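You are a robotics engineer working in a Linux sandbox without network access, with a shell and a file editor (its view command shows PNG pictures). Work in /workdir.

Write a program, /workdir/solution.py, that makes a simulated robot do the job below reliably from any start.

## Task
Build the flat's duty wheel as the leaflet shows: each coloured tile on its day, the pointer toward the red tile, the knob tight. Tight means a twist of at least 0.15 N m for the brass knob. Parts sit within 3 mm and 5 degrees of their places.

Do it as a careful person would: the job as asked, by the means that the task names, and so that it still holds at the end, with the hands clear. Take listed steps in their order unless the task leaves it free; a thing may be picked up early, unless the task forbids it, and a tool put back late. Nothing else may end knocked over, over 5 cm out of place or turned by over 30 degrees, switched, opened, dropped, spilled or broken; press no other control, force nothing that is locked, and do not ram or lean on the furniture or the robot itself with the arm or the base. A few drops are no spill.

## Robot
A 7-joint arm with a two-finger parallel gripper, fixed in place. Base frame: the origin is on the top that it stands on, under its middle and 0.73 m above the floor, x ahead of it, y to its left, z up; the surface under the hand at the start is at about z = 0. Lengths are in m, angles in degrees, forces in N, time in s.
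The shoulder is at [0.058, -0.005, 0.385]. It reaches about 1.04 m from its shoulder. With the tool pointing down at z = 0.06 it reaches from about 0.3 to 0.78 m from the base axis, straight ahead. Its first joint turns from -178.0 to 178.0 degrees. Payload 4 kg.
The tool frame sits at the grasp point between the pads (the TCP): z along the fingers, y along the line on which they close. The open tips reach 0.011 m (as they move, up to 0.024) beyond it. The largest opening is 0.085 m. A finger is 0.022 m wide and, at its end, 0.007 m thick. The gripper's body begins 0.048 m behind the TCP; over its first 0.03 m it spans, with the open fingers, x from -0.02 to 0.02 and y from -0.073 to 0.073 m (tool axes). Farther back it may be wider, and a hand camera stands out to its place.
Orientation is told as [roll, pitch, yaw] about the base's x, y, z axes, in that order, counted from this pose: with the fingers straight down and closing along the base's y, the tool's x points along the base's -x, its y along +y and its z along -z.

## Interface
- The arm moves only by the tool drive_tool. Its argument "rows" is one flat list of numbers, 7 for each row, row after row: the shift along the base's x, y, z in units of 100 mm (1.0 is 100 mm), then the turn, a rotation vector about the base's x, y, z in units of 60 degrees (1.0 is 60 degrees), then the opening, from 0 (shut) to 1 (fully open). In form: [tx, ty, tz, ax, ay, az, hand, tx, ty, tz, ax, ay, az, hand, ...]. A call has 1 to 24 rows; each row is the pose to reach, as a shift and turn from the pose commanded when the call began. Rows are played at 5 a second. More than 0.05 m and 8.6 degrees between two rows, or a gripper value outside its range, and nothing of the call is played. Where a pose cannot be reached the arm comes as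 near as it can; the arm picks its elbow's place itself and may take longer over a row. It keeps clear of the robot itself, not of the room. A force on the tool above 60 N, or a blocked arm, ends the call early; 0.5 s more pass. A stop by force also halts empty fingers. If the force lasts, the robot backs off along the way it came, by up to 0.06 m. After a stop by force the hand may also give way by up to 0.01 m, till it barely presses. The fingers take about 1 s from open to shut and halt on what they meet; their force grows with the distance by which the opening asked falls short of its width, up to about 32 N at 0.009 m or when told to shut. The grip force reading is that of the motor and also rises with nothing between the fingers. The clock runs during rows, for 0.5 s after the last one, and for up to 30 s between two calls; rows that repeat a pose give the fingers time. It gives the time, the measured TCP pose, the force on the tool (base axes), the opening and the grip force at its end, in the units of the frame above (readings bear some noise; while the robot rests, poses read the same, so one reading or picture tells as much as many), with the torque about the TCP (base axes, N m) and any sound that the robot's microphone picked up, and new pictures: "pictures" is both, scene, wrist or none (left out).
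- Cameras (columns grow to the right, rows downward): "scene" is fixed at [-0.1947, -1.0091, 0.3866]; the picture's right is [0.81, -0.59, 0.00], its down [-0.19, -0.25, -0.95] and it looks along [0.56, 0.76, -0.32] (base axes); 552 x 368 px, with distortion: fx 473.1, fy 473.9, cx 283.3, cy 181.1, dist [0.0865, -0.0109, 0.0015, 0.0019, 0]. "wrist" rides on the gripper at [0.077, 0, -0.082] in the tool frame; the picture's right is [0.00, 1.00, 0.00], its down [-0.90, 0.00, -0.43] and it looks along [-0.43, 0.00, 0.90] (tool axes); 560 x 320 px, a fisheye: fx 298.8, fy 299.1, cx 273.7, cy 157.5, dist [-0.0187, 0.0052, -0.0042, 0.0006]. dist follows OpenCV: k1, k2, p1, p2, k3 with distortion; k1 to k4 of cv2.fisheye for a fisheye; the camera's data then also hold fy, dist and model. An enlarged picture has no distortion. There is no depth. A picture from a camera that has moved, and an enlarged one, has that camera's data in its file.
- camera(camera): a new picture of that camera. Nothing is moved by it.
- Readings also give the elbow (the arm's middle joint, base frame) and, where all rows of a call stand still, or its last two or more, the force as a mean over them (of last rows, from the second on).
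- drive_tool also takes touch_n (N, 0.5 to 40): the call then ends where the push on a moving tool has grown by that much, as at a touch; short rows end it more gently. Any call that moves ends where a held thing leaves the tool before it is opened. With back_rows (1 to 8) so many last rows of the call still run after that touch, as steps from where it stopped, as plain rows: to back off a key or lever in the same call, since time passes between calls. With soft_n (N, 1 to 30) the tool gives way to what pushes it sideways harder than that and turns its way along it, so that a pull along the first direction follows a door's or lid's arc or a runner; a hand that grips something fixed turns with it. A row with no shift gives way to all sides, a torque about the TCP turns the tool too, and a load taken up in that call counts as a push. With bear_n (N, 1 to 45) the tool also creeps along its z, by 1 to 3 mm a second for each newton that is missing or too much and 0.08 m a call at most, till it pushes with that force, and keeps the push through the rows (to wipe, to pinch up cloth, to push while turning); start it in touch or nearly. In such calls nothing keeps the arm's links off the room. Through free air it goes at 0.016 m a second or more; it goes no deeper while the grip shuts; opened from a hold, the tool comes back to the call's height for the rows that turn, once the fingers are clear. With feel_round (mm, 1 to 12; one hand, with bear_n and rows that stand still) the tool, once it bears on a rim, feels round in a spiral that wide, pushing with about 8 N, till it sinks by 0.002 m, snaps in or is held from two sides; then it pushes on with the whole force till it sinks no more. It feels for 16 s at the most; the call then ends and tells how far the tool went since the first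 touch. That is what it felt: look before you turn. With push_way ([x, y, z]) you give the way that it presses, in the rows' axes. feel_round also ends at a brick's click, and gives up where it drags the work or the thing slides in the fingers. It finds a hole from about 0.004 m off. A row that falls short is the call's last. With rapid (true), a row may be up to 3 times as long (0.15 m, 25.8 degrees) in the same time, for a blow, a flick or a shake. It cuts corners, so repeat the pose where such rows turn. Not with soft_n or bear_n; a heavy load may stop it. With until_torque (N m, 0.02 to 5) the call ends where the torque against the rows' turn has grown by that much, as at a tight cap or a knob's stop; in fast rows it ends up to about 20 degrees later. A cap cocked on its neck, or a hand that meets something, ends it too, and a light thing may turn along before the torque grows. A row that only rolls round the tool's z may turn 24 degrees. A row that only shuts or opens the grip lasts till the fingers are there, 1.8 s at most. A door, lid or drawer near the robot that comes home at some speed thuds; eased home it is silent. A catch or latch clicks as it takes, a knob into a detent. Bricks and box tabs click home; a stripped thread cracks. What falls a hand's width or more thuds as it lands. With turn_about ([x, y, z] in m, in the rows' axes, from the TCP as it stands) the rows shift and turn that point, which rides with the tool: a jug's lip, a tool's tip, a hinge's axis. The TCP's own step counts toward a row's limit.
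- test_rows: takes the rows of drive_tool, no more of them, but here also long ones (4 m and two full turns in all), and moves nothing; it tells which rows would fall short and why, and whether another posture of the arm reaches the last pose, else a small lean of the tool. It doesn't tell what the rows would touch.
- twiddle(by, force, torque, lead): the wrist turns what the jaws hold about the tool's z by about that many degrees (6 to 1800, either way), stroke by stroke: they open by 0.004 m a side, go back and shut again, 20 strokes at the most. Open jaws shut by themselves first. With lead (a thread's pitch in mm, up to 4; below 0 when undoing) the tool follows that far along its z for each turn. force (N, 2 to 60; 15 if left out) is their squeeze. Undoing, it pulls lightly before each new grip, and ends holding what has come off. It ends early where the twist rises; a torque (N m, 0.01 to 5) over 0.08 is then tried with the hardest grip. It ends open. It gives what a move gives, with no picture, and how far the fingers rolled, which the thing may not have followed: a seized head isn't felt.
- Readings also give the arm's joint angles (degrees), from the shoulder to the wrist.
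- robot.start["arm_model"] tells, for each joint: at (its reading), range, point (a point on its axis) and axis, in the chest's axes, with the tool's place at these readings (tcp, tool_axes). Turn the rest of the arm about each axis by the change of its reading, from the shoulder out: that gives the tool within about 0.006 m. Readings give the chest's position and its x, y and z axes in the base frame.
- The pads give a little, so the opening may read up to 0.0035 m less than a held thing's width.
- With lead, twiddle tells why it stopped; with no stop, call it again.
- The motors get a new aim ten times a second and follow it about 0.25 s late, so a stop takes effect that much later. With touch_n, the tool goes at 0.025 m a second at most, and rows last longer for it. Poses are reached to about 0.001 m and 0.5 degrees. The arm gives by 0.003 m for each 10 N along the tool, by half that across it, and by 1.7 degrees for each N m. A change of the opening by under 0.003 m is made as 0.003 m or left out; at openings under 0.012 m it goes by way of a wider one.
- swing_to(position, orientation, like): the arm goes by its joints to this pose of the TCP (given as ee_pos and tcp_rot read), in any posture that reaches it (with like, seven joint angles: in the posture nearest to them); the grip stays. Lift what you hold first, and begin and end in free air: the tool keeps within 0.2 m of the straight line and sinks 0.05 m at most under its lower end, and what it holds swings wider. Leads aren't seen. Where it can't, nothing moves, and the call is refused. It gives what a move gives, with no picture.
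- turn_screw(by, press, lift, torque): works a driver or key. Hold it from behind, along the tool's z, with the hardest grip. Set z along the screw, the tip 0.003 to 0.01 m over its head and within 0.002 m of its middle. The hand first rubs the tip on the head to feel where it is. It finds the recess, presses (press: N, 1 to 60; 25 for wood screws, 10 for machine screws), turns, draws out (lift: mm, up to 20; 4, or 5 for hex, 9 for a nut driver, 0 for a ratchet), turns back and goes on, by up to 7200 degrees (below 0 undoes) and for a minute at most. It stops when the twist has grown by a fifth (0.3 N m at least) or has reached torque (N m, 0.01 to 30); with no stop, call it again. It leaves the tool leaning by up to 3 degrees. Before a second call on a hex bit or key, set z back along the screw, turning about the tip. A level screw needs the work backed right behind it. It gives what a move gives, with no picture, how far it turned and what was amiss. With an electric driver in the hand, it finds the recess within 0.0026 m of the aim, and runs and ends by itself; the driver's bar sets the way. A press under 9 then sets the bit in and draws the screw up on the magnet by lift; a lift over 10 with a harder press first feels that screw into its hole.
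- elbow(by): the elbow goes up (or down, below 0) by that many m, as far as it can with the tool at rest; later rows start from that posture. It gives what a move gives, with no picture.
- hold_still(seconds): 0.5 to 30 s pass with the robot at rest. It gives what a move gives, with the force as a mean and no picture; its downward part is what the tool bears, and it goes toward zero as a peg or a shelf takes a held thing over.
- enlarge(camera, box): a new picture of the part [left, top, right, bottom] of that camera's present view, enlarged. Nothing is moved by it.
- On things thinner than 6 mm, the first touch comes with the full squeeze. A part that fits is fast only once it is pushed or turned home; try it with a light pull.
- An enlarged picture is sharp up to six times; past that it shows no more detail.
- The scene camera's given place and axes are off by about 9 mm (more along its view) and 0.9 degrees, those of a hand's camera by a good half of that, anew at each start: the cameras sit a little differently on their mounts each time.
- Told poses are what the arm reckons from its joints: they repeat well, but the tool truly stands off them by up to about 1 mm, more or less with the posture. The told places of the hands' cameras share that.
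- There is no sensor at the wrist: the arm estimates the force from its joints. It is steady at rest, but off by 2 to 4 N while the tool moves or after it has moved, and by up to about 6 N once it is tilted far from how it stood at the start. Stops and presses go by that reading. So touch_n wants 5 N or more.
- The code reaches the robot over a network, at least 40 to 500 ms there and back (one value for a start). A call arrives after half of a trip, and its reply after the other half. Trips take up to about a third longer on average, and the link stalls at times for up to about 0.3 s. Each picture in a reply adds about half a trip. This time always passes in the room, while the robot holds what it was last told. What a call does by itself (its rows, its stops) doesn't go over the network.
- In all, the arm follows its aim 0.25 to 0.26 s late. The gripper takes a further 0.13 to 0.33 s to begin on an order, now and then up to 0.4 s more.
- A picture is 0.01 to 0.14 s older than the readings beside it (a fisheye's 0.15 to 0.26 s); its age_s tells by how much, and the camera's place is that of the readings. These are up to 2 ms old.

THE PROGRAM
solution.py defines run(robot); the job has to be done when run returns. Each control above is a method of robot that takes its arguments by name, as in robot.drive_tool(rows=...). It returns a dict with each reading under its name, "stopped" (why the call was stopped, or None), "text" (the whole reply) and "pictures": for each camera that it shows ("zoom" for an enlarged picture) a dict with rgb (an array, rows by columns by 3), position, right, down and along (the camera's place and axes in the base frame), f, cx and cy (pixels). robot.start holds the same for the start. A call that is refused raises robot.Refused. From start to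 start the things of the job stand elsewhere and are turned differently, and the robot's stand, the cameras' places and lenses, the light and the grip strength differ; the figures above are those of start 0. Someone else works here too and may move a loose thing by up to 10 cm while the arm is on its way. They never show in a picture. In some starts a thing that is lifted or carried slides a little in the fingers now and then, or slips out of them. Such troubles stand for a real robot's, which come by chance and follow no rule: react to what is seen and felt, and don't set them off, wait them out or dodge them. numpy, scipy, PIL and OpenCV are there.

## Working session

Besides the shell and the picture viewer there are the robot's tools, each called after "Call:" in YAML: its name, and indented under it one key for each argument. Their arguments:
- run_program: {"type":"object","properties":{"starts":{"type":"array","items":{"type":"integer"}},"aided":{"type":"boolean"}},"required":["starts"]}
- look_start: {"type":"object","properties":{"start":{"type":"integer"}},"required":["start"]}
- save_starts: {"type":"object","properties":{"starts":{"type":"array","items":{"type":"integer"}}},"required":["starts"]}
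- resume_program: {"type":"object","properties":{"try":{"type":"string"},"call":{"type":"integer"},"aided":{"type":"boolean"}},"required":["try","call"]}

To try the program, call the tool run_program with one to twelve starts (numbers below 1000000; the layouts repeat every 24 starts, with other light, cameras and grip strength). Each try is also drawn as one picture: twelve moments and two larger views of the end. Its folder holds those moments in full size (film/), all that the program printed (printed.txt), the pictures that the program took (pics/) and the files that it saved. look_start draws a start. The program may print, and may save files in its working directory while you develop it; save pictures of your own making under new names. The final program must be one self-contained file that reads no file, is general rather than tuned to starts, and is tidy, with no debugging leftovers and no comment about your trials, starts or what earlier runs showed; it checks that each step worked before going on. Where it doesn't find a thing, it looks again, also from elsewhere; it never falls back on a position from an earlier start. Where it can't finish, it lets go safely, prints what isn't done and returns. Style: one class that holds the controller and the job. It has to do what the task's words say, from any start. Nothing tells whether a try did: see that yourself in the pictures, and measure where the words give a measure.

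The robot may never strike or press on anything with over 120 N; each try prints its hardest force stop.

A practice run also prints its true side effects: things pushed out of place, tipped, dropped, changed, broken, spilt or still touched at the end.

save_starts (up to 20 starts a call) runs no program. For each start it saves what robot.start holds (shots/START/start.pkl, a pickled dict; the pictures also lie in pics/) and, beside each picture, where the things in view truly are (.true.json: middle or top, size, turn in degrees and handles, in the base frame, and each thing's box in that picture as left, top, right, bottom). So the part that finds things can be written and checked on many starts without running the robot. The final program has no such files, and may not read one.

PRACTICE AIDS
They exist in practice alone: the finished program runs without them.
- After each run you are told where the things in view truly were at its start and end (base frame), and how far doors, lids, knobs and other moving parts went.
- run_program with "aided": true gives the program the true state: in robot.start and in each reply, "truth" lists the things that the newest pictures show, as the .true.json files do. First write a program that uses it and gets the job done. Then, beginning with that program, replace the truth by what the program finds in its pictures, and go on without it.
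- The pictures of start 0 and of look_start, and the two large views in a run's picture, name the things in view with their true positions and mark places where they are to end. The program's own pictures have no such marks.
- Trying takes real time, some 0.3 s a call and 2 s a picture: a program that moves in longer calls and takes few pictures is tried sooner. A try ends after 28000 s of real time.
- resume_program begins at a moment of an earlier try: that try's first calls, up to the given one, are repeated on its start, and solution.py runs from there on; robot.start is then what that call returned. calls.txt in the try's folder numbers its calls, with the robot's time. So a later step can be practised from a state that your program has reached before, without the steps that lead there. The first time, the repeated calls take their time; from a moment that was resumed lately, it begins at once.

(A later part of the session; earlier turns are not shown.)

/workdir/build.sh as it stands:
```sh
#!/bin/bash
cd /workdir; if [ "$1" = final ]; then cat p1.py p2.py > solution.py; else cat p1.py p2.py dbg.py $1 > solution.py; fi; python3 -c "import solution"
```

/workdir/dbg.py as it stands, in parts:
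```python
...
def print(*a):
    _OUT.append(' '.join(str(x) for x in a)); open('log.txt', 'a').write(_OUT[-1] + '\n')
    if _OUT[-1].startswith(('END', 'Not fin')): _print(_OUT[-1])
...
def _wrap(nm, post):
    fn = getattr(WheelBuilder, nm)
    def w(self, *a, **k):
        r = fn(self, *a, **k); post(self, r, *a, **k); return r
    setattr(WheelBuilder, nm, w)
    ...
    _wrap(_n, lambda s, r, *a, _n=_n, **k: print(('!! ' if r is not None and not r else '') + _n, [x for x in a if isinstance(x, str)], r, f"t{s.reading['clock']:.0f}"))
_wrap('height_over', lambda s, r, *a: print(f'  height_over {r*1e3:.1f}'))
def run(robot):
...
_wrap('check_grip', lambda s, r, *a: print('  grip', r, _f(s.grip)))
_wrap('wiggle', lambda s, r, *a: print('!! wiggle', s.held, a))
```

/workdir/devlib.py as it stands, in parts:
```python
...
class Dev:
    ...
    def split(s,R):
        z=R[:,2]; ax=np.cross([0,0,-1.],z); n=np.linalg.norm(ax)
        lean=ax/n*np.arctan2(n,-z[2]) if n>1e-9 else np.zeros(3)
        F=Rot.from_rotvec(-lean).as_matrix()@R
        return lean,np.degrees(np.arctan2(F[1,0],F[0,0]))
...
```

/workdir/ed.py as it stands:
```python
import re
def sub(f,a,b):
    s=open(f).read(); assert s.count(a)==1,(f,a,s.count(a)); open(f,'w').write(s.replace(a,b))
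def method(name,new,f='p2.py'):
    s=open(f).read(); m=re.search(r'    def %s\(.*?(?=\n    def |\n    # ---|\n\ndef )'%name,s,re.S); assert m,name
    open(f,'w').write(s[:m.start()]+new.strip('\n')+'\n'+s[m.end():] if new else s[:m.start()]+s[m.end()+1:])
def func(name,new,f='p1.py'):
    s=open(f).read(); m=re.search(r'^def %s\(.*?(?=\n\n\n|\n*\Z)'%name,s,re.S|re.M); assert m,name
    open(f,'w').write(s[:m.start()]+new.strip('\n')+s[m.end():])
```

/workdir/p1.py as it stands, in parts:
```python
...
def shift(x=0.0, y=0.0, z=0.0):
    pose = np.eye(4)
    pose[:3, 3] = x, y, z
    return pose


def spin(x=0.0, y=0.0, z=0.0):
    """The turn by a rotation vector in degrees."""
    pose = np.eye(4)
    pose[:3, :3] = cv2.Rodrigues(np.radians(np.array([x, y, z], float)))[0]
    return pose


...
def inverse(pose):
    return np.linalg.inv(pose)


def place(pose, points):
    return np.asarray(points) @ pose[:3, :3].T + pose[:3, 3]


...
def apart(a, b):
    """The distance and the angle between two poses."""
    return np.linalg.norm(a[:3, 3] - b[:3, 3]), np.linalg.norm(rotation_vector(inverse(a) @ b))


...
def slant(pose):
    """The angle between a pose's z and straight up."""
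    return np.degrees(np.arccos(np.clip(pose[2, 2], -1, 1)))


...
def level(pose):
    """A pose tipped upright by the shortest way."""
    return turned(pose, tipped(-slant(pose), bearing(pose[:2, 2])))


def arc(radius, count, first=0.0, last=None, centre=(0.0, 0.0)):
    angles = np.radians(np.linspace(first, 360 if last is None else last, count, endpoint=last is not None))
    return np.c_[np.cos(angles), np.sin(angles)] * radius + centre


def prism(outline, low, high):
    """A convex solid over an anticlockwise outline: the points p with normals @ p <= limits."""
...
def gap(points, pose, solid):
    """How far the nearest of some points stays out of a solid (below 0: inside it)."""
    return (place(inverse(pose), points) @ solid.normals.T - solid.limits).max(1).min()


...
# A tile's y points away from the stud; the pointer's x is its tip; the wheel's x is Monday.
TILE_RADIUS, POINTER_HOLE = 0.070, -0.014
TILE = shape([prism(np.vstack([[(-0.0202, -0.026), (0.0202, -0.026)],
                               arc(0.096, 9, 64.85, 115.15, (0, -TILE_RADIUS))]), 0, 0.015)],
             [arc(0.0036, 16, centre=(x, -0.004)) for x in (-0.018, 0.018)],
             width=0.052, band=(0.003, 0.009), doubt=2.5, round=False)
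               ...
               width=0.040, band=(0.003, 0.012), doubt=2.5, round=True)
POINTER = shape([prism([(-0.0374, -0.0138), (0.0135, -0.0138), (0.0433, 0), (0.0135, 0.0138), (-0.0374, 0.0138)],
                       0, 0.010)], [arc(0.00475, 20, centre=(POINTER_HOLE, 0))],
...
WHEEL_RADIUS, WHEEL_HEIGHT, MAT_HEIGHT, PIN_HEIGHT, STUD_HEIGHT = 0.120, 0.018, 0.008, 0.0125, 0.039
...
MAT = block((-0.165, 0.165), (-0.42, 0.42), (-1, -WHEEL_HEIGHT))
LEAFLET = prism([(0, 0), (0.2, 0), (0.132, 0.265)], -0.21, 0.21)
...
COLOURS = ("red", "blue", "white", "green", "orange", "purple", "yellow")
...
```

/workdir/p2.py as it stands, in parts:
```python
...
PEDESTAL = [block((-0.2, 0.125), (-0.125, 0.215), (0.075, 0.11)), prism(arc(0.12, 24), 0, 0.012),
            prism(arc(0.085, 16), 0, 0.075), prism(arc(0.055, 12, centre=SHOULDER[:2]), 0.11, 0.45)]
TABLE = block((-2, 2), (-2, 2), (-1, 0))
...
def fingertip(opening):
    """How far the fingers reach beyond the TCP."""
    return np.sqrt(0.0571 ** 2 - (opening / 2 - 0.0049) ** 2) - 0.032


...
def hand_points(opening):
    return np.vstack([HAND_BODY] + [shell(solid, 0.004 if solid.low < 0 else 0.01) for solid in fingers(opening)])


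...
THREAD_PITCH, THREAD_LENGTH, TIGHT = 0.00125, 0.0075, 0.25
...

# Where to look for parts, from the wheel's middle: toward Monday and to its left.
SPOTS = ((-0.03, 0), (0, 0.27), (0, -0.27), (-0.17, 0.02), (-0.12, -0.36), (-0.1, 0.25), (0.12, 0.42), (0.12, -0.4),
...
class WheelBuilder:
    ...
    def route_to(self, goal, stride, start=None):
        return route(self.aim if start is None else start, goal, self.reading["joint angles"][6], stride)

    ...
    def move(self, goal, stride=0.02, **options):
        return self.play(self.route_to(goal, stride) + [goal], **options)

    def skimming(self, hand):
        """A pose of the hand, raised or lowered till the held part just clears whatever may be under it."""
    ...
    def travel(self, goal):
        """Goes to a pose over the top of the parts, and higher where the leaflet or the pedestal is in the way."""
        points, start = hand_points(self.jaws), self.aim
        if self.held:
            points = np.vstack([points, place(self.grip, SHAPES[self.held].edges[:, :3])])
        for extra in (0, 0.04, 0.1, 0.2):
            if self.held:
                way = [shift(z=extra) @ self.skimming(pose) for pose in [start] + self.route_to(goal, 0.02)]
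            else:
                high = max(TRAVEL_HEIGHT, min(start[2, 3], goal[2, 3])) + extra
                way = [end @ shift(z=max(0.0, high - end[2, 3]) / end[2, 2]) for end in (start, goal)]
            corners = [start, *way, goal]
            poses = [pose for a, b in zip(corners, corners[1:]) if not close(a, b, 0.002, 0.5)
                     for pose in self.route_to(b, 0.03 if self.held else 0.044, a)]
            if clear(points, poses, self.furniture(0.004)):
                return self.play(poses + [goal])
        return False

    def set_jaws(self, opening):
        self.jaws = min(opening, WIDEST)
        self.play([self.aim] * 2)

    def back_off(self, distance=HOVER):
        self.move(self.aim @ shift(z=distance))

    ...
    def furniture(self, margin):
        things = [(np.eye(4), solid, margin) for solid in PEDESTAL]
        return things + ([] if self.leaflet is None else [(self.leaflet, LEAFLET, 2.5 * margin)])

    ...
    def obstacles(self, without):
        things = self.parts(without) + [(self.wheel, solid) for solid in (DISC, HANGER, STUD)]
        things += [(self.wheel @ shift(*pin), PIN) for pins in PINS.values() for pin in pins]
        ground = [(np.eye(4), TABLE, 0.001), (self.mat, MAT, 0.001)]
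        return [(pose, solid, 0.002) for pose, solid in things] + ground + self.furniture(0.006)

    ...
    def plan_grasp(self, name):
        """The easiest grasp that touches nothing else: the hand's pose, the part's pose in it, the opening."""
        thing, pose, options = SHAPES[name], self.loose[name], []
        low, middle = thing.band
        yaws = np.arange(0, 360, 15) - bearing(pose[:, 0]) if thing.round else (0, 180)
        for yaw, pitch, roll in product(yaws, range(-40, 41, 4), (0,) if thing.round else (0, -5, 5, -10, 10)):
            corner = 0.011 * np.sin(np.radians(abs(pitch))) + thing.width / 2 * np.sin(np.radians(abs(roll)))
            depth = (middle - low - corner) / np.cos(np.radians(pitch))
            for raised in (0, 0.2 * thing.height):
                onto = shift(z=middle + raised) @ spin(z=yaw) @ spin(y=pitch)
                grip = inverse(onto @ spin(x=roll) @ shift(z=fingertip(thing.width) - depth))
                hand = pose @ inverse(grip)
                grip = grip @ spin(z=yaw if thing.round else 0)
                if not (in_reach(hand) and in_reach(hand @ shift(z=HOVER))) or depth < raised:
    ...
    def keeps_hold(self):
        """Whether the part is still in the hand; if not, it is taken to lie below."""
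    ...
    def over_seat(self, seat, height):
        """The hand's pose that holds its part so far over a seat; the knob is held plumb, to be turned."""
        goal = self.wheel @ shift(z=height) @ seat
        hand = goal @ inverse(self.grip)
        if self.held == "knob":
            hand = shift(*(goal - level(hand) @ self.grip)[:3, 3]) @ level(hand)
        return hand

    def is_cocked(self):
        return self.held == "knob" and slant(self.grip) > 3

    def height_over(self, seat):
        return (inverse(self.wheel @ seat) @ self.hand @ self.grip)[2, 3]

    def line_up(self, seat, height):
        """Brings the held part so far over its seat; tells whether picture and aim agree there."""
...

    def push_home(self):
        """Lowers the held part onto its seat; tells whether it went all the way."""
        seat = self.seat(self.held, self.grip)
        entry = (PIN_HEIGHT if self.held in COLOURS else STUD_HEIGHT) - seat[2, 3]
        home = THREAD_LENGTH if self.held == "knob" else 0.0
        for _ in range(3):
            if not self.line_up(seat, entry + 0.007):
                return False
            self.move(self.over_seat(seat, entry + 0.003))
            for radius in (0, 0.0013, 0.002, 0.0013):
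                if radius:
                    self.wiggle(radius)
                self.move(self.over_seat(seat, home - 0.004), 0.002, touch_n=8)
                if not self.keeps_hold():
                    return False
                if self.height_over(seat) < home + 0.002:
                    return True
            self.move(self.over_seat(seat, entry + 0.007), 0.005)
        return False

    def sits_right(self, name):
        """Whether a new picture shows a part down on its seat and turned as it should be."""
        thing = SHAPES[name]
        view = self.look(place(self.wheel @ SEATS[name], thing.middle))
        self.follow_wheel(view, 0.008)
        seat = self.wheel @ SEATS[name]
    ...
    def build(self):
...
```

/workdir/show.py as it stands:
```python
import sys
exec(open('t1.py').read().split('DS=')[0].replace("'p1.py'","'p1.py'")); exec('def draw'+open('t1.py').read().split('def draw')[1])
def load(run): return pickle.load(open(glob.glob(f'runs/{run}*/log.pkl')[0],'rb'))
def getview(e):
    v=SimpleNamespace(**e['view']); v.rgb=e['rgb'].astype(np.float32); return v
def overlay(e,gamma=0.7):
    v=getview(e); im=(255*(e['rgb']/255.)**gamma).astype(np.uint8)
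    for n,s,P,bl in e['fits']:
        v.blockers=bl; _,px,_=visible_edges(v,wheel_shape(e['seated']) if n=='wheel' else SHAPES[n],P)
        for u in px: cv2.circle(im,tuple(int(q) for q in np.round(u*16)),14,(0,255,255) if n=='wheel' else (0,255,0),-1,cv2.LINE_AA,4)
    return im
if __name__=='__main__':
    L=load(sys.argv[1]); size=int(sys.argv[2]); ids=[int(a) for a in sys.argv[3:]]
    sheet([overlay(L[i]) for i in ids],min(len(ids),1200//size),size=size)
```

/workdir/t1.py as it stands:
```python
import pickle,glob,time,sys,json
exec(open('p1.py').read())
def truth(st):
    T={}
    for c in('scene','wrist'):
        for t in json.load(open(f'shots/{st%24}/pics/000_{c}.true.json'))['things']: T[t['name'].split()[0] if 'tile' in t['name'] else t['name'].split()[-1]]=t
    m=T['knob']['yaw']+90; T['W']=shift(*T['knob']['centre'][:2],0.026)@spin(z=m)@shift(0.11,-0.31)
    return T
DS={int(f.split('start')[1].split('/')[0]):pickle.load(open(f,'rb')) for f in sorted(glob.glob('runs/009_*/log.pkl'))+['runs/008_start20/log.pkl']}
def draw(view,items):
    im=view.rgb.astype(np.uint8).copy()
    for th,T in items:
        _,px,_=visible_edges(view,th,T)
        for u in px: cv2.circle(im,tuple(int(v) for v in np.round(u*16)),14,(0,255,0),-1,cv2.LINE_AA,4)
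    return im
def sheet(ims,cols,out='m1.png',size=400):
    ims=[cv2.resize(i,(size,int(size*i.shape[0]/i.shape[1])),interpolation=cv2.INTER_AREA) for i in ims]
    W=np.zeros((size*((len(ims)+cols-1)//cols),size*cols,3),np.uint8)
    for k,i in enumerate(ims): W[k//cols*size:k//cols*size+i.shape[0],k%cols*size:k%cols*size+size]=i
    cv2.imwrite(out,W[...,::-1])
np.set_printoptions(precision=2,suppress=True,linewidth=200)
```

```bash
cd /workdir && cat > e1.py <<'E'
from ed import *
sub('p1.py','TILE_RADIUS, POINTER_HOLE = 0.070, -0.014','TILE_RADIUS, POINTER_HOLE = 0.070, -0.006')
sub('p1.py','''prism([(-0.0374, -0.0138), (0.0135, -0.0138), (0.0433, 0), (0.0135, 0.0138), (-0.0374, 0.0138)],''','''prism([(-0.0294, -0.0138), (0.0215, -0.0138), (0.0513, 0), (0.0215, 0.0138), (-0.0294, 0.0138)],''')
sub('p2.py','''        things = [(np.eye(4), solid, margin) for solid in PEDESTAL]
        return things + ([] if self.leaflet is None else [(self.leaflet, LEAFLET, 2.5 * margin)])''','''        things = [(np.eye(4), solid, margin) for solid in PEDESTAL]
        return things + ([] if self.leaflet is None else [(self.leaflet, LEAFLET, margin)])''')
sub('p2.py','for extra in (0, 0.04, 0.1, 0.2):','for margin, extra in product((0.012, 0.004), (0, 0.04, 0.1, 0.2)):')
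sub('p2.py','self.furniture(0.004)):','self.furniture(margin)):')
sub('p2.py','self.furniture(0.006)','self.furniture(0.007)')
sub('p2.py','(0,) if thing.round else (0, -5, 5, -10, 10)):','(0,) if thing.round else range(-15, 16, 5)):')
method('wiggle','')
method('push_home','''
    def push_home(self):
        """Lowers the held part onto its seat; where it catches, it is raised and tried a little aside."""
        seat = self.seat(self.held, self.grip)
        entry = (PIN_HEIGHT if self.held in COLOURS else STUD_HEIGHT) - seat[2, 3]
        home = THREAD_LENGTH if self.held == "knob" else 0.0
        for _ in range(2):
            if not self.line_up(seat, entry + 0.007):
                return False
            height, centre, asides = entry + 0.002, np.zeros(2), list(ASIDES)
            while asides:
                aside = centre + asides.pop(0)
                self.move(shift(*aside) @ self.over_seat(seat, height + 0.002))
                self.move(shift(*aside) @ self.over_seat(seat, home - 0.006), 0.002, touch_n=6)
                if not self.keeps_hold():
                    return False
                before, height = height, self.height_over(seat)
                if height < home + min(0.004, (entry - home) / 2):
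                    self.wheel = shift(z=(height - home) / 2 if self.held in COLOURS else 0) @ self.wheel
                    return True
                if height < before - 0.004:
                    centre, asides = aside, list(ASIDES[1:])
            self.move(self.over_seat(seat, entry + 0.007), 0.005)
        return False
''')
sub('p2.py','''# Where to look for parts''','''# Where a part that catches on its pins or on the stud is tried, from where they were seen.
ASIDES = [(0, 0), *arc(0.001, 6)[[0, 3, 1, 4, 2, 5]], *arc(0.0019, 9)]

# Where to look for parts''')
sub('dbg.py','''_wrap('wiggle', lambda s, r, *a: print('!! wiggle', s.held, a))''','')
sub('dbg.py','''print(f'  height_over {r*1e3:.1f}'))''','''print(f'  height_over', s.held, 'off(hand)', (level(s.hand)[:3,:3].T @ (s.hand @ s.grip - s.wheel @ a[0])[:3,3])[:2]*1e3, f'{r*1e3:.1f}'))''')
E
python3 e1.py && cat > drop.py <<'E'

import random as _rnd
_travel = WheelBuilder.travel
_DONE = set()
def _drop_travel(s, goal):
    if s.held and s.held not in _DONE and apart(goal, s.wheel)[0] < 0.11 and not s.is_cocked():
        _DONE.add(s.held); rng = _rnd.Random(hash((round(s.wheel[0, 3], 5), len(_DONE))))
        want = rng.uniform(0.095, 0.15) if s.held in COLOURS else rng.uniform(0.01, 0.15)
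        way = [s.skimming(p) for p in s.route_to(goal, 0.004)]
        k = int(np.argmin([abs(np.linalg.norm((p @ s.grip - s.wheel)[:2, 3]) - want) for p in way]))
        _travel(s, way[k]); keep = s.jaws; s.set_jaws(keep + 0.03); s.set_jaws(keep + 0.03)
        s.back_off(0.03); s.set_jaws(keep)
        T = {t['name']: t for t in s.robot.camera(camera='scene').get('truth', [])}
        print('!! DROP', s.held, round(want * 1e3), [(round(np.hypot(*(t['centre'][:2] - s.wheel[:2, 3])) * 1e3), t['centre'][2], t['tilt']) for n, t in T.items() if s.held in n and 'mat' not in n])
        return False
    return _travel(s, goal)
WheelBuilder.travel = _drop_travel
_tighten = WheelBuilder.tighten
E
./build.sh drop.py
cat > summ.py <<'E'
import sys,glob,re
for run in sys.argv[1:]:
  for d in sorted(glob.glob(f'runs/{run}_*'),key=lambda d:int(d.split('start')[1])):
    t=open(d+'/log.txt').read().split('\n'); taps={}
    for l in t:
        if 'height_over' in l: taps.setdefault(l.split()[1],[]).append(l.split()[-1])
    print('==',d[5:],[l[:90] for l in t if l.startswith(('END','Not fin','Traceback'))], ' '.join(f"{n}:{len(h)}" for n,h in taps.items() if len(h)>1))
    ev=[f"{i+1}:"+re.sub(r"\['|'\]| False|\[\]| t\d+$|np.float64",'',l[3:70]) for i,l in enumerate(t) if l.startswith('!!') and 'push_home' not in l]
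    ev+=[f"{i+1}:"+('SLIP' if 'left the tool' in l else 'STOP'+l.split('STOP')[1][:50]) for i,l in enumerate(t) if 'STOP' in l and 'as was asked' not in l]
    if ev: print('   ','|'.join(ev)[:900])
E
```

```text
(no output)
```

Call:
run_program:
  starts: [38,40,41,42]
  aided: true

```text
start 38: the program ran to its end; ended at 205 s after 124 calls; force stops 0; side effects: none; picture: runs/018_start38/film.png
truly, at the start (base frame, m): red duty tile middle [0.441, -0.53, 0.016], turned -117.0 degrees; blue duty tile middle [0.285, 0.005, 0.016], turned -102.0 degrees; white duty tile middle [0.301, -0.696, 0.016], turned 82.0 degrees; green duty tile middle [0.464, -0.144, 0.015], turned -87.0 degrees; orange duty tile middle [0.373, 0.047, 0.016], turned 89.0 degrees; purple duty tile middle [0.285, -0.525, 0.016], turned -99.0 degrees; yellow duty tile middle [0.285, -0.125, 0.016], turned -87.0 degrees; wooden collar middle [0.185, -0.125, 0.017], turned -90.0 degrees; black pointer middle [0.195, -0.642, 0.023], turned -180.0 degrees; brass knob middle [0.185, -0.015, 0.021], turned -90.0 degrees; duty wheel base middle [0.309, -0.325, 0.037], turned -90.0 degrees; grey craft mat middle [0.295, -0.325, 0.009], turned -90.0 degrees
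truly, at the end (base frame, m): red duty tile middle [0.365, -0.325, 0.034], turned -90.0 degrees; blue duty tile middle [0.339, -0.38, 0.034], turned -141.0 degrees; white duty tile middle [0.279, -0.393, 0.034], turned 167.0 degrees; green duty tile middle [0.465, -0.144, 0.015], turned -87.0 degrees; orange duty tile middle [0.373, 0.047, 0.016], turned 89.0 degrees; purple duty tile middle [0.285, -0.525, 0.016], turned -99.0 degrees; yellow duty tile middle [0.285, -0.125, 0.016], turned -87.0 degrees; wooden collar middle [0.185, -0.125, 0.017], turned -90.0 degrees; black pointer middle [0.195, -0.642, 0.023], turned -180.0 degrees; brass knob middle [0.185, -0.015, 0.021], turned -90.0 degrees; duty wheel leaflet middle [0.63, -0.261, 0.133], turned -82.0 degrees; duty wheel base middle [0.309, -0.325, 0.037], turned -90.0 degrees; grey craft mat middle [0.295, -0.325, 0.009], turned -90.0 degrees
Not finished: there is no room for the fingers at the green. Still to do: green, orange, purple, yellow, collar, pointer, knob
END t 204.6 seated 3

start 40: the program did not end by itself; ended at 32303 s after 12256 calls; force stops 0; side effects: none; picture: runs/018_start40/film.png
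truly, at the start (base frame, m): red duty tile middle [0.415, -0.483, 0.016], turned 121.0 degrees; blue duty tile middle [0.285, 0.055, 0.016], turned -102.0 degrees; white duty tile middle [0.272, -0.566, 0.016], turned 114.0 degrees; green duty tile middle [0.436, -0.059, 0.016], turned 5.0 degrees; orange duty tile middle [0.401, 0.029, 0.016], turned 22.0 degrees; purple duty tile middle [0.297, -0.454, 0.016], turned -151.0 degrees; yellow duty tile middle [0.285, -0.075, 0.016], turned -87.0 degrees; wooden collar middle [0.185, -0.075, 0.017], turned -90.0 degrees; black pointer middle [0.195, -0.592, 0.023], turned -180.0 degrees; brass knob middle [0.185, 0.035, 0.021], turned -90.0 degrees; duty wheel leaflet middle [0.619, -0.205, 0.133], turned -94.0 degrees; duty wheel base middle [0.309, -0.275, 0.037], turned -90.0 degrees; grey craft mat middle [0.295, -0.275, 0.009], turned -90.0 degrees
truly, at the end (base frame, m): red duty tile middle [0.365, -0.275, 0.034], turned -89.0 degrees; blue duty tile middle [0.339, -0.33, 0.034], turned -141.0 degrees; white duty tile middle [0.279, -0.343, 0.034], turned 167.0 degrees; green duty tile middle [0.436, -0.059, 0.016], turned 5.0 degrees; orange duty tile middle [0.401, 0.029, 0.016], turned 22.0 degrees; purple duty tile middle [0.297, -0.454, 0.016], turned -151.0 degrees; yellow duty tile middle [0.285, -0.075, 0.016], turned -87.0 degrees; wooden collar middle [0.185, -0.075, 0.017], turned -90.0 degrees; black pointer middle [0.195, -0.592, 0.023], turned -180.0 degrees; brass knob middle [0.185, 0.035, 0.021], turned -90.0 degrees; duty wheel leaflet middle [0.619, -0.205, 0.133], turned -94.0 degrees; duty wheel base middle [0.309, -0.275, 0.037], turned -90.0 degrees; grey craft mat middle [0.295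, -0.275, 0.009], turned -90.0 degrees

start 41: the program ran to its end; ended at 288 s after 132 calls; force stops 0; side effects: none; picture: runs/018_start41/film.png
truly, at the start (base frame, m): red duty tile middle [0.405, -0.524, 0.016], turned 179.0 degrees; blue duty tile middle [0.374, -0.05, 0.016], turned -175.0 degrees; white duty tile middle [0.349, -0.709, 0.016], turned -76.0 degrees; green duty tile middle [0.396, -0.14, 0.016], turned 42.0 degrees; orange duty tile middle [0.399, 0.048, 0.016], turned -177.0 degrees; purple duty tile middle [0.285, -0.525, 0.016], turned -99.0 degrees; yellow duty tile middle [0.285, -0.125, 0.016], turned -87.0 degrees; wooden collar middle [0.121, -0.439, 0.014], turned -22.0 degrees; black pointer middle [0.195, -0.642, 0.023], turned -180.0 degrees; brass knob middle [0.185, -0.015, 0.021], turned -90.0 degrees; duty wheel leaflet middle [0.624, -0.277, 0.133], turned -77.0 degrees; duty wheel base middle [0.309, -0.325, 0.037], turned -90.0 degrees
truly, at the end (base frame, m): red duty tile middle [0.365, -0.325, 0.034], turned -90.0 degrees; blue duty tile middle [0.405, -0.26, 0.03], turned -171.0 degrees; white duty tile middle [0.349, -0.709, 0.016], turned -76.0 degrees; green duty tile middle [0.396, -0.14, 0.016], turned 42.0 degrees; orange duty tile middle [0.399, 0.048, 0.016], turned -177.0 degrees; purple duty tile middle [0.285, -0.525, 0.016], turned -99.0 degrees; yellow duty tile middle [0.285, -0.125, 0.016], turned -87.0 degrees; wooden collar middle [0.121, -0.439, 0.014], turned -22.0 degrees; black pointer middle [0.195, -0.642, 0.023], turned -180.0 degrees; brass knob middle [0.185, -0.015, 0.021], turned -90.0 degrees
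Not finished: the blue was not found. Still to do: blue, white, green, orange, purple, yellow, collar, pointer, knob
END t 288.2 seated 1

start 42: the program ran to its end; ended at 500 s after 273 calls; force stops 0; side effects: none; picture: runs/018_start42/film.png
truly, at the start (base frame, m): red duty tile middle [0.397, -0.529, 0.016], turned 109.0 degrees; blue duty tile middle [0.304, -0.017, 0.016], turned -68.0 degrees; white duty tile middle [0.273, -0.666, 0.016], turned 1.0 degrees; green duty tile middle [0.38, -0.125, 0.016], turned -76.0 degrees; orange duty tile middle [0.42, 0.033, 0.016], turned 40.0 degrees; purple duty tile middle [0.285, -0.525, 0.016], turned -99.0 degrees; yellow duty tile middle [0.285, -0.125, 0.016], turned -87.0 degrees; wooden collar middle [0.185, -0.125, 0.017], turned -90.0 degrees; black pointer middle [0.195, -0.642, 0.023], turned -180.0 degrees; brass knob middle [0.185, -0.015, 0.021], turned -90.0 degrees; duty wheel base middle [0.309, -0.325, 0.037], turned -90.0 degrees; grey craft mat middle [0.295, -0.325, 0.009], turned -90.0 degrees
truly, at the end (base frame, m): red duty tile middle [0.365, -0.325, 0.034], turned -90.0 degrees; blue duty tile middle [0.339, -0.38, 0.034], turned -141.0 degrees; white duty tile middle [0.28, -0.393, 0.034], turned 168.0 degrees; green duty tile middle [0.232, -0.356, 0.034], turned 115.0 degrees; orange duty tile middle [0.232, -0.295, 0.034], turned 64.0 degrees; purple duty tile middle [0.279, -0.257, 0.034], turned 13.0 degrees; yellow duty tile middle [0.338, -0.27, 0.034], turned -38.0 degrees; wooden collar middle [0.28, -0.283, 0.05], turned -94.0 degrees; black pointer middle [0.195, -0.642, 0.023], turned -180.0 degrees; brass knob middle [0.185,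 -0.015, 0.021], turned -90.0 degrees; duty wheel base middle [0.309, -0.325, 0.037], turned -90.0 degrees; grey craft mat middle [0.295, -0.325, 0.009], turned -90.0 degrees; duty wheel leaflet middle [0.635, -0.299, 0.133], turned -105.0 degrees
Not finished: there is no room for the fingers at the collar. Still to do: collar, pointer, knob
END t 499.4 seated 7
```

```bash
cd /workdir; rm -rf runs/018_start40/pics; python3 summ.py 018 | cut -c1-700; sed -n '2000,2007p' runs/018_start40/log.txt | cut -c1-200; grep -n -A12 "DROP.*blue" runs/018_start41/log.txt | grep -v play | cut -c1-170; grep -A9 "DROP.*collar" runs/018_start42/log.txt | grep -v play| cut -c1-170; grep -E "plan green|green 0" runs/018_start38/log.txt | cut -c1-150; df -h /workdir | tail -1
```

```text
== 018_start38 ['Not finished: there is no room for the fingers at the green. Still to do: green, orange, p', 'END t 204.6 seated 3'] 
    38:DROP red 117 [(127, 0.028, 31)]|41:line_up |94:DROP blue 149 [(150, 0.024, 18)]|97:line_up |140:DROP white 98 [(98, 0.034, 0)]|143:line_up 
== 018_start40 [] 
    38:DROP red 112 [(113, 0.034, 0)]|41:line_up |84:DROP blue 135 [(137, 0.027, 18)]|87:line_up |130:DROP white 98 [(98, 0.034, 0)]|133:line_up |173:STOP None|177:STOP None|181:STOP None|185:STOP None|189:STOP None|193:STOP None|197:STOP None|201:STOP None|205:STOP None|209:STOP None|213:STOP None|217:STOP None|221:STOP None|225:STOP None|229:STOP None|233:STOP None|237:STOP None|241:STOP None|245:STOP None|249:STOP None|253:STOP None|257:STOP None|261:STOP None|265:STOP None|269:STOP None|273:STOP None|277:STOP None|281:STOP None|285:STOP None|289:STOP None|293:STOP None|297:STOP None|301:STOP None|305:STOP None|309:STOP None|313:STOP None|317:STOP None|321:STOP None|325:STOP None|329:STOP
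== 018_start41 ['Not finished: the blue was not found. Still to do: blue, white, green, orange, purple, yel', 'END t 288.2 seated 1'] 
    38:DROP red 125 [(128, 0.029, 34)]|41:line_up |90:DROP blue 95 [(127, 0.03, 31)]|93:line_up 
== 018_start42 ['Not finished: there is no room for the fingers at the collar. Still to do: collar, pointer', 'END t 499.4 seated 7'] 
    41:DROP red 130 [(133, 0.027, 28)]|44:line_up |92:DROP blue 115 [(125, 0.031, 23)]|95:line_up |142:DROP white 145 [(144, 0.032, 3)]|145:line_up |188:DROP green 100 [(101, 0.038, 14)]|191:line_up |243:DROP orange 120 [(125, 0.032, 22)]|246:line_up |293:DROP purple 127 [(128, 0.03, 33)]|296:line_up |344:DROP yellow 119 [(131, 0.028, 31)]|347:line_up |402:DROP collar 46 [(44, 0.05, 0)]|405:line_up 
  plan green ('[436.3 -57.2 36.8 y-175.2 t0.0]', -167, '[0.0 0.0 -24.1 y-180.0 t0.0]', 0.068)
    t3737 play n24  [435.4 -57.2 195.0 y-86.6 t9.6] err 83.2 89.2 F[3.0, -1.6, 1.9] o0.0852 j7 -175.4 STOP None
    t3740 play n12  [438.5 -56.6 268.3 y-8.4 t17.4] err 0.7 0.4 F[2.5, -0.9, 0.7] o0.0852 j7 -100.5 
  #486 survey {'purple': '[298.8 -456.4 17.0 y-150.0 t0.0]', 'yellow': '[283.5 -72.7 7.1 y-87.1 t0.0]', 'collar': '[179.0 -74.4 -2.3 y0.3 t0.0]', 'orange': '[401.0 31.0 10.5 y22.5 t0.0]', 'knob': '[18
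  plan green ('[436.3 -56.9 36.5 y-175.4 t0.0]', -167, '[0.0 0.0 -24.1 y-180.0 t0.0]', 0.068)
    t3745 play n24  [436.1 -57.7 195.1 y-86.5 t9.3] err 83.6 89.4 F[2.8, -1.3, 2.7] o0.0852 j7 -175.6 STOP None
    t3748 play n12  [438.5 -56.3 268.0 y-8.3 t17.2] err 0.8 0.4 F[2.2, -2.3, 2.4] o0.0852 j7 -100.2 
  #487 survey {'purple': '[298.8 -456.4 17.0 y-150.0 t0.0]', 'yellow': '[283.7 -72.8 7.5 y-87.2 t0.0]', 'collar': '[179.0 -74.4 -2.3 y0.3 t0.0]', 'orange': '[401.4 30.6 11.0 y22.4 t0.0]', 'knob': '[18
90:!! DROP blue 95 [(127, 0.03, 31)]
93-!! line_up [] False t135
94-!! push_home [] False t135
95-  plan blue None
97-  #19 blue 0.20 [384.4 -292.9 -3.3 y-150.8 t14.2] hsv [4.66 0.67 0.31]  seat [-88.9 -38.3 -29.5 y-9.3 t14.2]
99-  #20 survey {'purple': '[284.8 -520.1 3.3 y-99.6 t0.0]', 'yellow': '[284.4 -121.9 6.3 y-87.8 t0.0]', 'collar': '[119.4 -432.5 -3.5 y-0.9 t0.0]', 'green': '[396.9 -138
101-  #21 survey {'purple': '[285.4 -523.9 8.6 y-99.0 t0.0]', 'yellow': '[285.9 -123.9 9.9 y-87.1 t0.0]', 'collar': '[119.7 -438.4 -1.9 y-2.4 t0.0]', 'green': '[396.9 -13
!! DROP collar 46 [(44, 0.05, 0)]
!! line_up [] False t494
!! push_home [] False t494
  plan collar None
  #62 collar 0.63 [272.2 -272.2 10.9 y-47.0 t5.1] hsv [19.32  0.59  0.24]  seat [-22.4 51.8 -15.1 y-46.8 t5.1]
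  plan collar None
Not finished: there is no room for the fingers at the collar. Still to do: collar, pointer, knob
  plan green ('[463.7 -145.4 27.8 y93.3 t0.0]', 113, '[0.0 0.0 -24.1 y-180.0 t0.0]', 0.068)
  #31 green 0.81 [462.8 -144.1 7.1 y-86.8 t16.3] hsv [105.58   0.61   0.17]  
  plan green None
/dev/vda        252G  3.8G   78G   5% /
```

```bash
cd /workdir; cat > t12.py <<'E'
import re,sys,numpy as np,glob
def seq(f,n=10**9):
    out=[]
    for l in open(f).readlines()[:n]:
        m=re.search(r'play n\d+ .*?\[([-\d.]+) ([-\d.]+) ([-\d.]+) y([-\d.]+) t([-\d.]+)\].* j7 ([-\d.]+)',l)
        if m:
            x,y,z,yaw,t,j=map(float,m.groups()); tw=(yaw-np.degrees(np.arctan2(y,x-60))+180)%360-180
            out.append((round(tw),round((j-tw+180)%360-180),round(j),round(np.hypot(x-60,y)),round(t)))
    return out
s=seq('runs/018_start40/log.txt',172); p=None
for q in s:
    if p is None or abs(q[0]-p[0])>15 or abs(q[1]-p[1])>12: print(f"{q[0]}/{q[1]}",end=' '); p=q
print()
for f in sorted(glob.glob('runs/017_*/log.txt')):
    s=np.array(seq(f)); print(f[9:16],s[:,1].min(),s[:,1].max(),'j7',s[:,2].min(),s[:,2].max(),'tw',abs(s[:,0]).max(),end=' | ')
E
python3 t12.py; python3 -c "
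import pickle;d=pickle.load(open('shots/0/start.pkl','rb'));print([ (j['range']) for j in d['arm_model']['joints']] if 'joints' in d['arm_model'] else d['arm_model'])" | cut -c1-900
```

```text
-153/14 0/1 -111/21 -97/56 -1/30 0/-12 104/-17 41/28 0/2 88/-36 0/-12 -94/12 -48/-1 60/-70 63/-85 80/-130 3/-143 38/-120 -1/-124 41/-130 39/-112 
start25 -67 59 j7 -137 84 tw 179 | start26 -34 66 j7 -143 120 tw 173 | start27 -67 63 j7 -143 102 tw 177 | start29 -80 60 j7 -153 81 tw 161 | start30 -41 71 j7 -152 102 tw 175 | start31 -33 66 j7 -144 103 tw 175 | start32 -79 60 j7 -138 88 tw 178 | start34 -83 60 j7 -154 89 tw 164 | start36 -85 66 j7 -145 75 tw 168 | start37 -115 60 j7 -139 89 tw 177 | start38 -103 37 j7 -114 67 tw 114 | start39 -32 71 j7 -150 107 tw 173 | {'at': [-22.33, 25.25, 18.63, 83.83, -8.21, 72.24, -138.15], 'range': [[-175.0, 175.0], [-126.0, 126.0], [-175.0, 175.0], [2.0, 145.0], [-175.0, 175.0], [-117.0, 117.0], [-175.0, 175.0]], 'point': [[0.06, 0.0, -0.1283], [0.058, -0.005, 0.0], [0.1385, -0.045, 0.1903], [0.2256, -0.0742, 0.3797], [0.3775, -0.2016, 0.3153], [0.4529, -0.2687, 0.2831], [0.453, -0.2687, 0.1156]], 'axis': [[0.0, 0.0, 1.0], [0.3799, 0.925, 0.0], [-0.3946, 0.1621, -0.9045], [0.6272, 0.7668, -0.1362], [-0.71, 0.6349, 0.3047], [0.6665, 0.7455, -0.0002], [-0.0001, 0.0003, 1.0]], 'slides': [False, False, False, False, False, False, False], 'tcp': [0.453, -0.2687, -0.0264], 'tool_axes': [[-1.0, -0.0008, -0.0001], [-0.0008, 1.0, -0.0003], [0.0001, -0.0003, -1.0]]}
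```

```bash
cd /workdir
cat > t13.py <<'E'
import sys; sys.argv=['x']
exec(open('show.py').read().split("if __name__")[0]); exec(open('p2.py').read())
def builder(run,i):
    L=load(run); e=L[i]; b=object.__new__(WheelBuilder); b.wheel=b.mat=e['wheel']; b.hand=b.aim=e['hand']; b.held=None; b.seated=e['seated']; b.sticks=None
    b.leaflet=[p for p,s in e['view']['blockers'] if s.high==0.21][0]; b.loose={}; b.reading={'joint angles':[0]*7}
    v=getview(e); v.fixed=e['view']['fixed']
    return b,e,v
if __name__=='__main__':
    b,e,v=builder('018_start38',31); P=e['fits'][0][2]; b.loose={'green':P}
    print(place(inverse(b.leaflet),place(P,TILE.edges[:,:3]))[:,0].max(), place(P,TILE.edges[:,:3])[:,2].min())
    for roll in (-10,-5,0,5,10):
        d=0.006-0.026*np.sin(np.radians(abs(roll))); H=P@shift(z=.009)@spin(x=roll)@shift(z=fingertip(.052)-d)
        pts=hand_points(.06); print(roll,round(slant(H)),[round(1e3*gap(place(H,pts),p,s),1) for p,s in((b.leaflet,LEAFLET),(np.eye(4),TABLE),(b.mat,MAT))])
E
python3 t13.py
```

```text
-0.023484352787557006 -0.00016763060804102312
-10 26 [np.float64(-21.7), np.float64(-0.8), np.float64(21.3)]
-5 21 [np.float64(-15.8), np.float64(0.2), np.float64(16.8)]
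0 16 [np.float64(-9.7), np.float64(1.0), np.float64(12.1)]
5 11 [np.float64(-2.3), np.float64(6.3), np.float64(11.7)]
10 6 [np.float64(5.8), np.float64(11.8), np.float64(11.3)]
```

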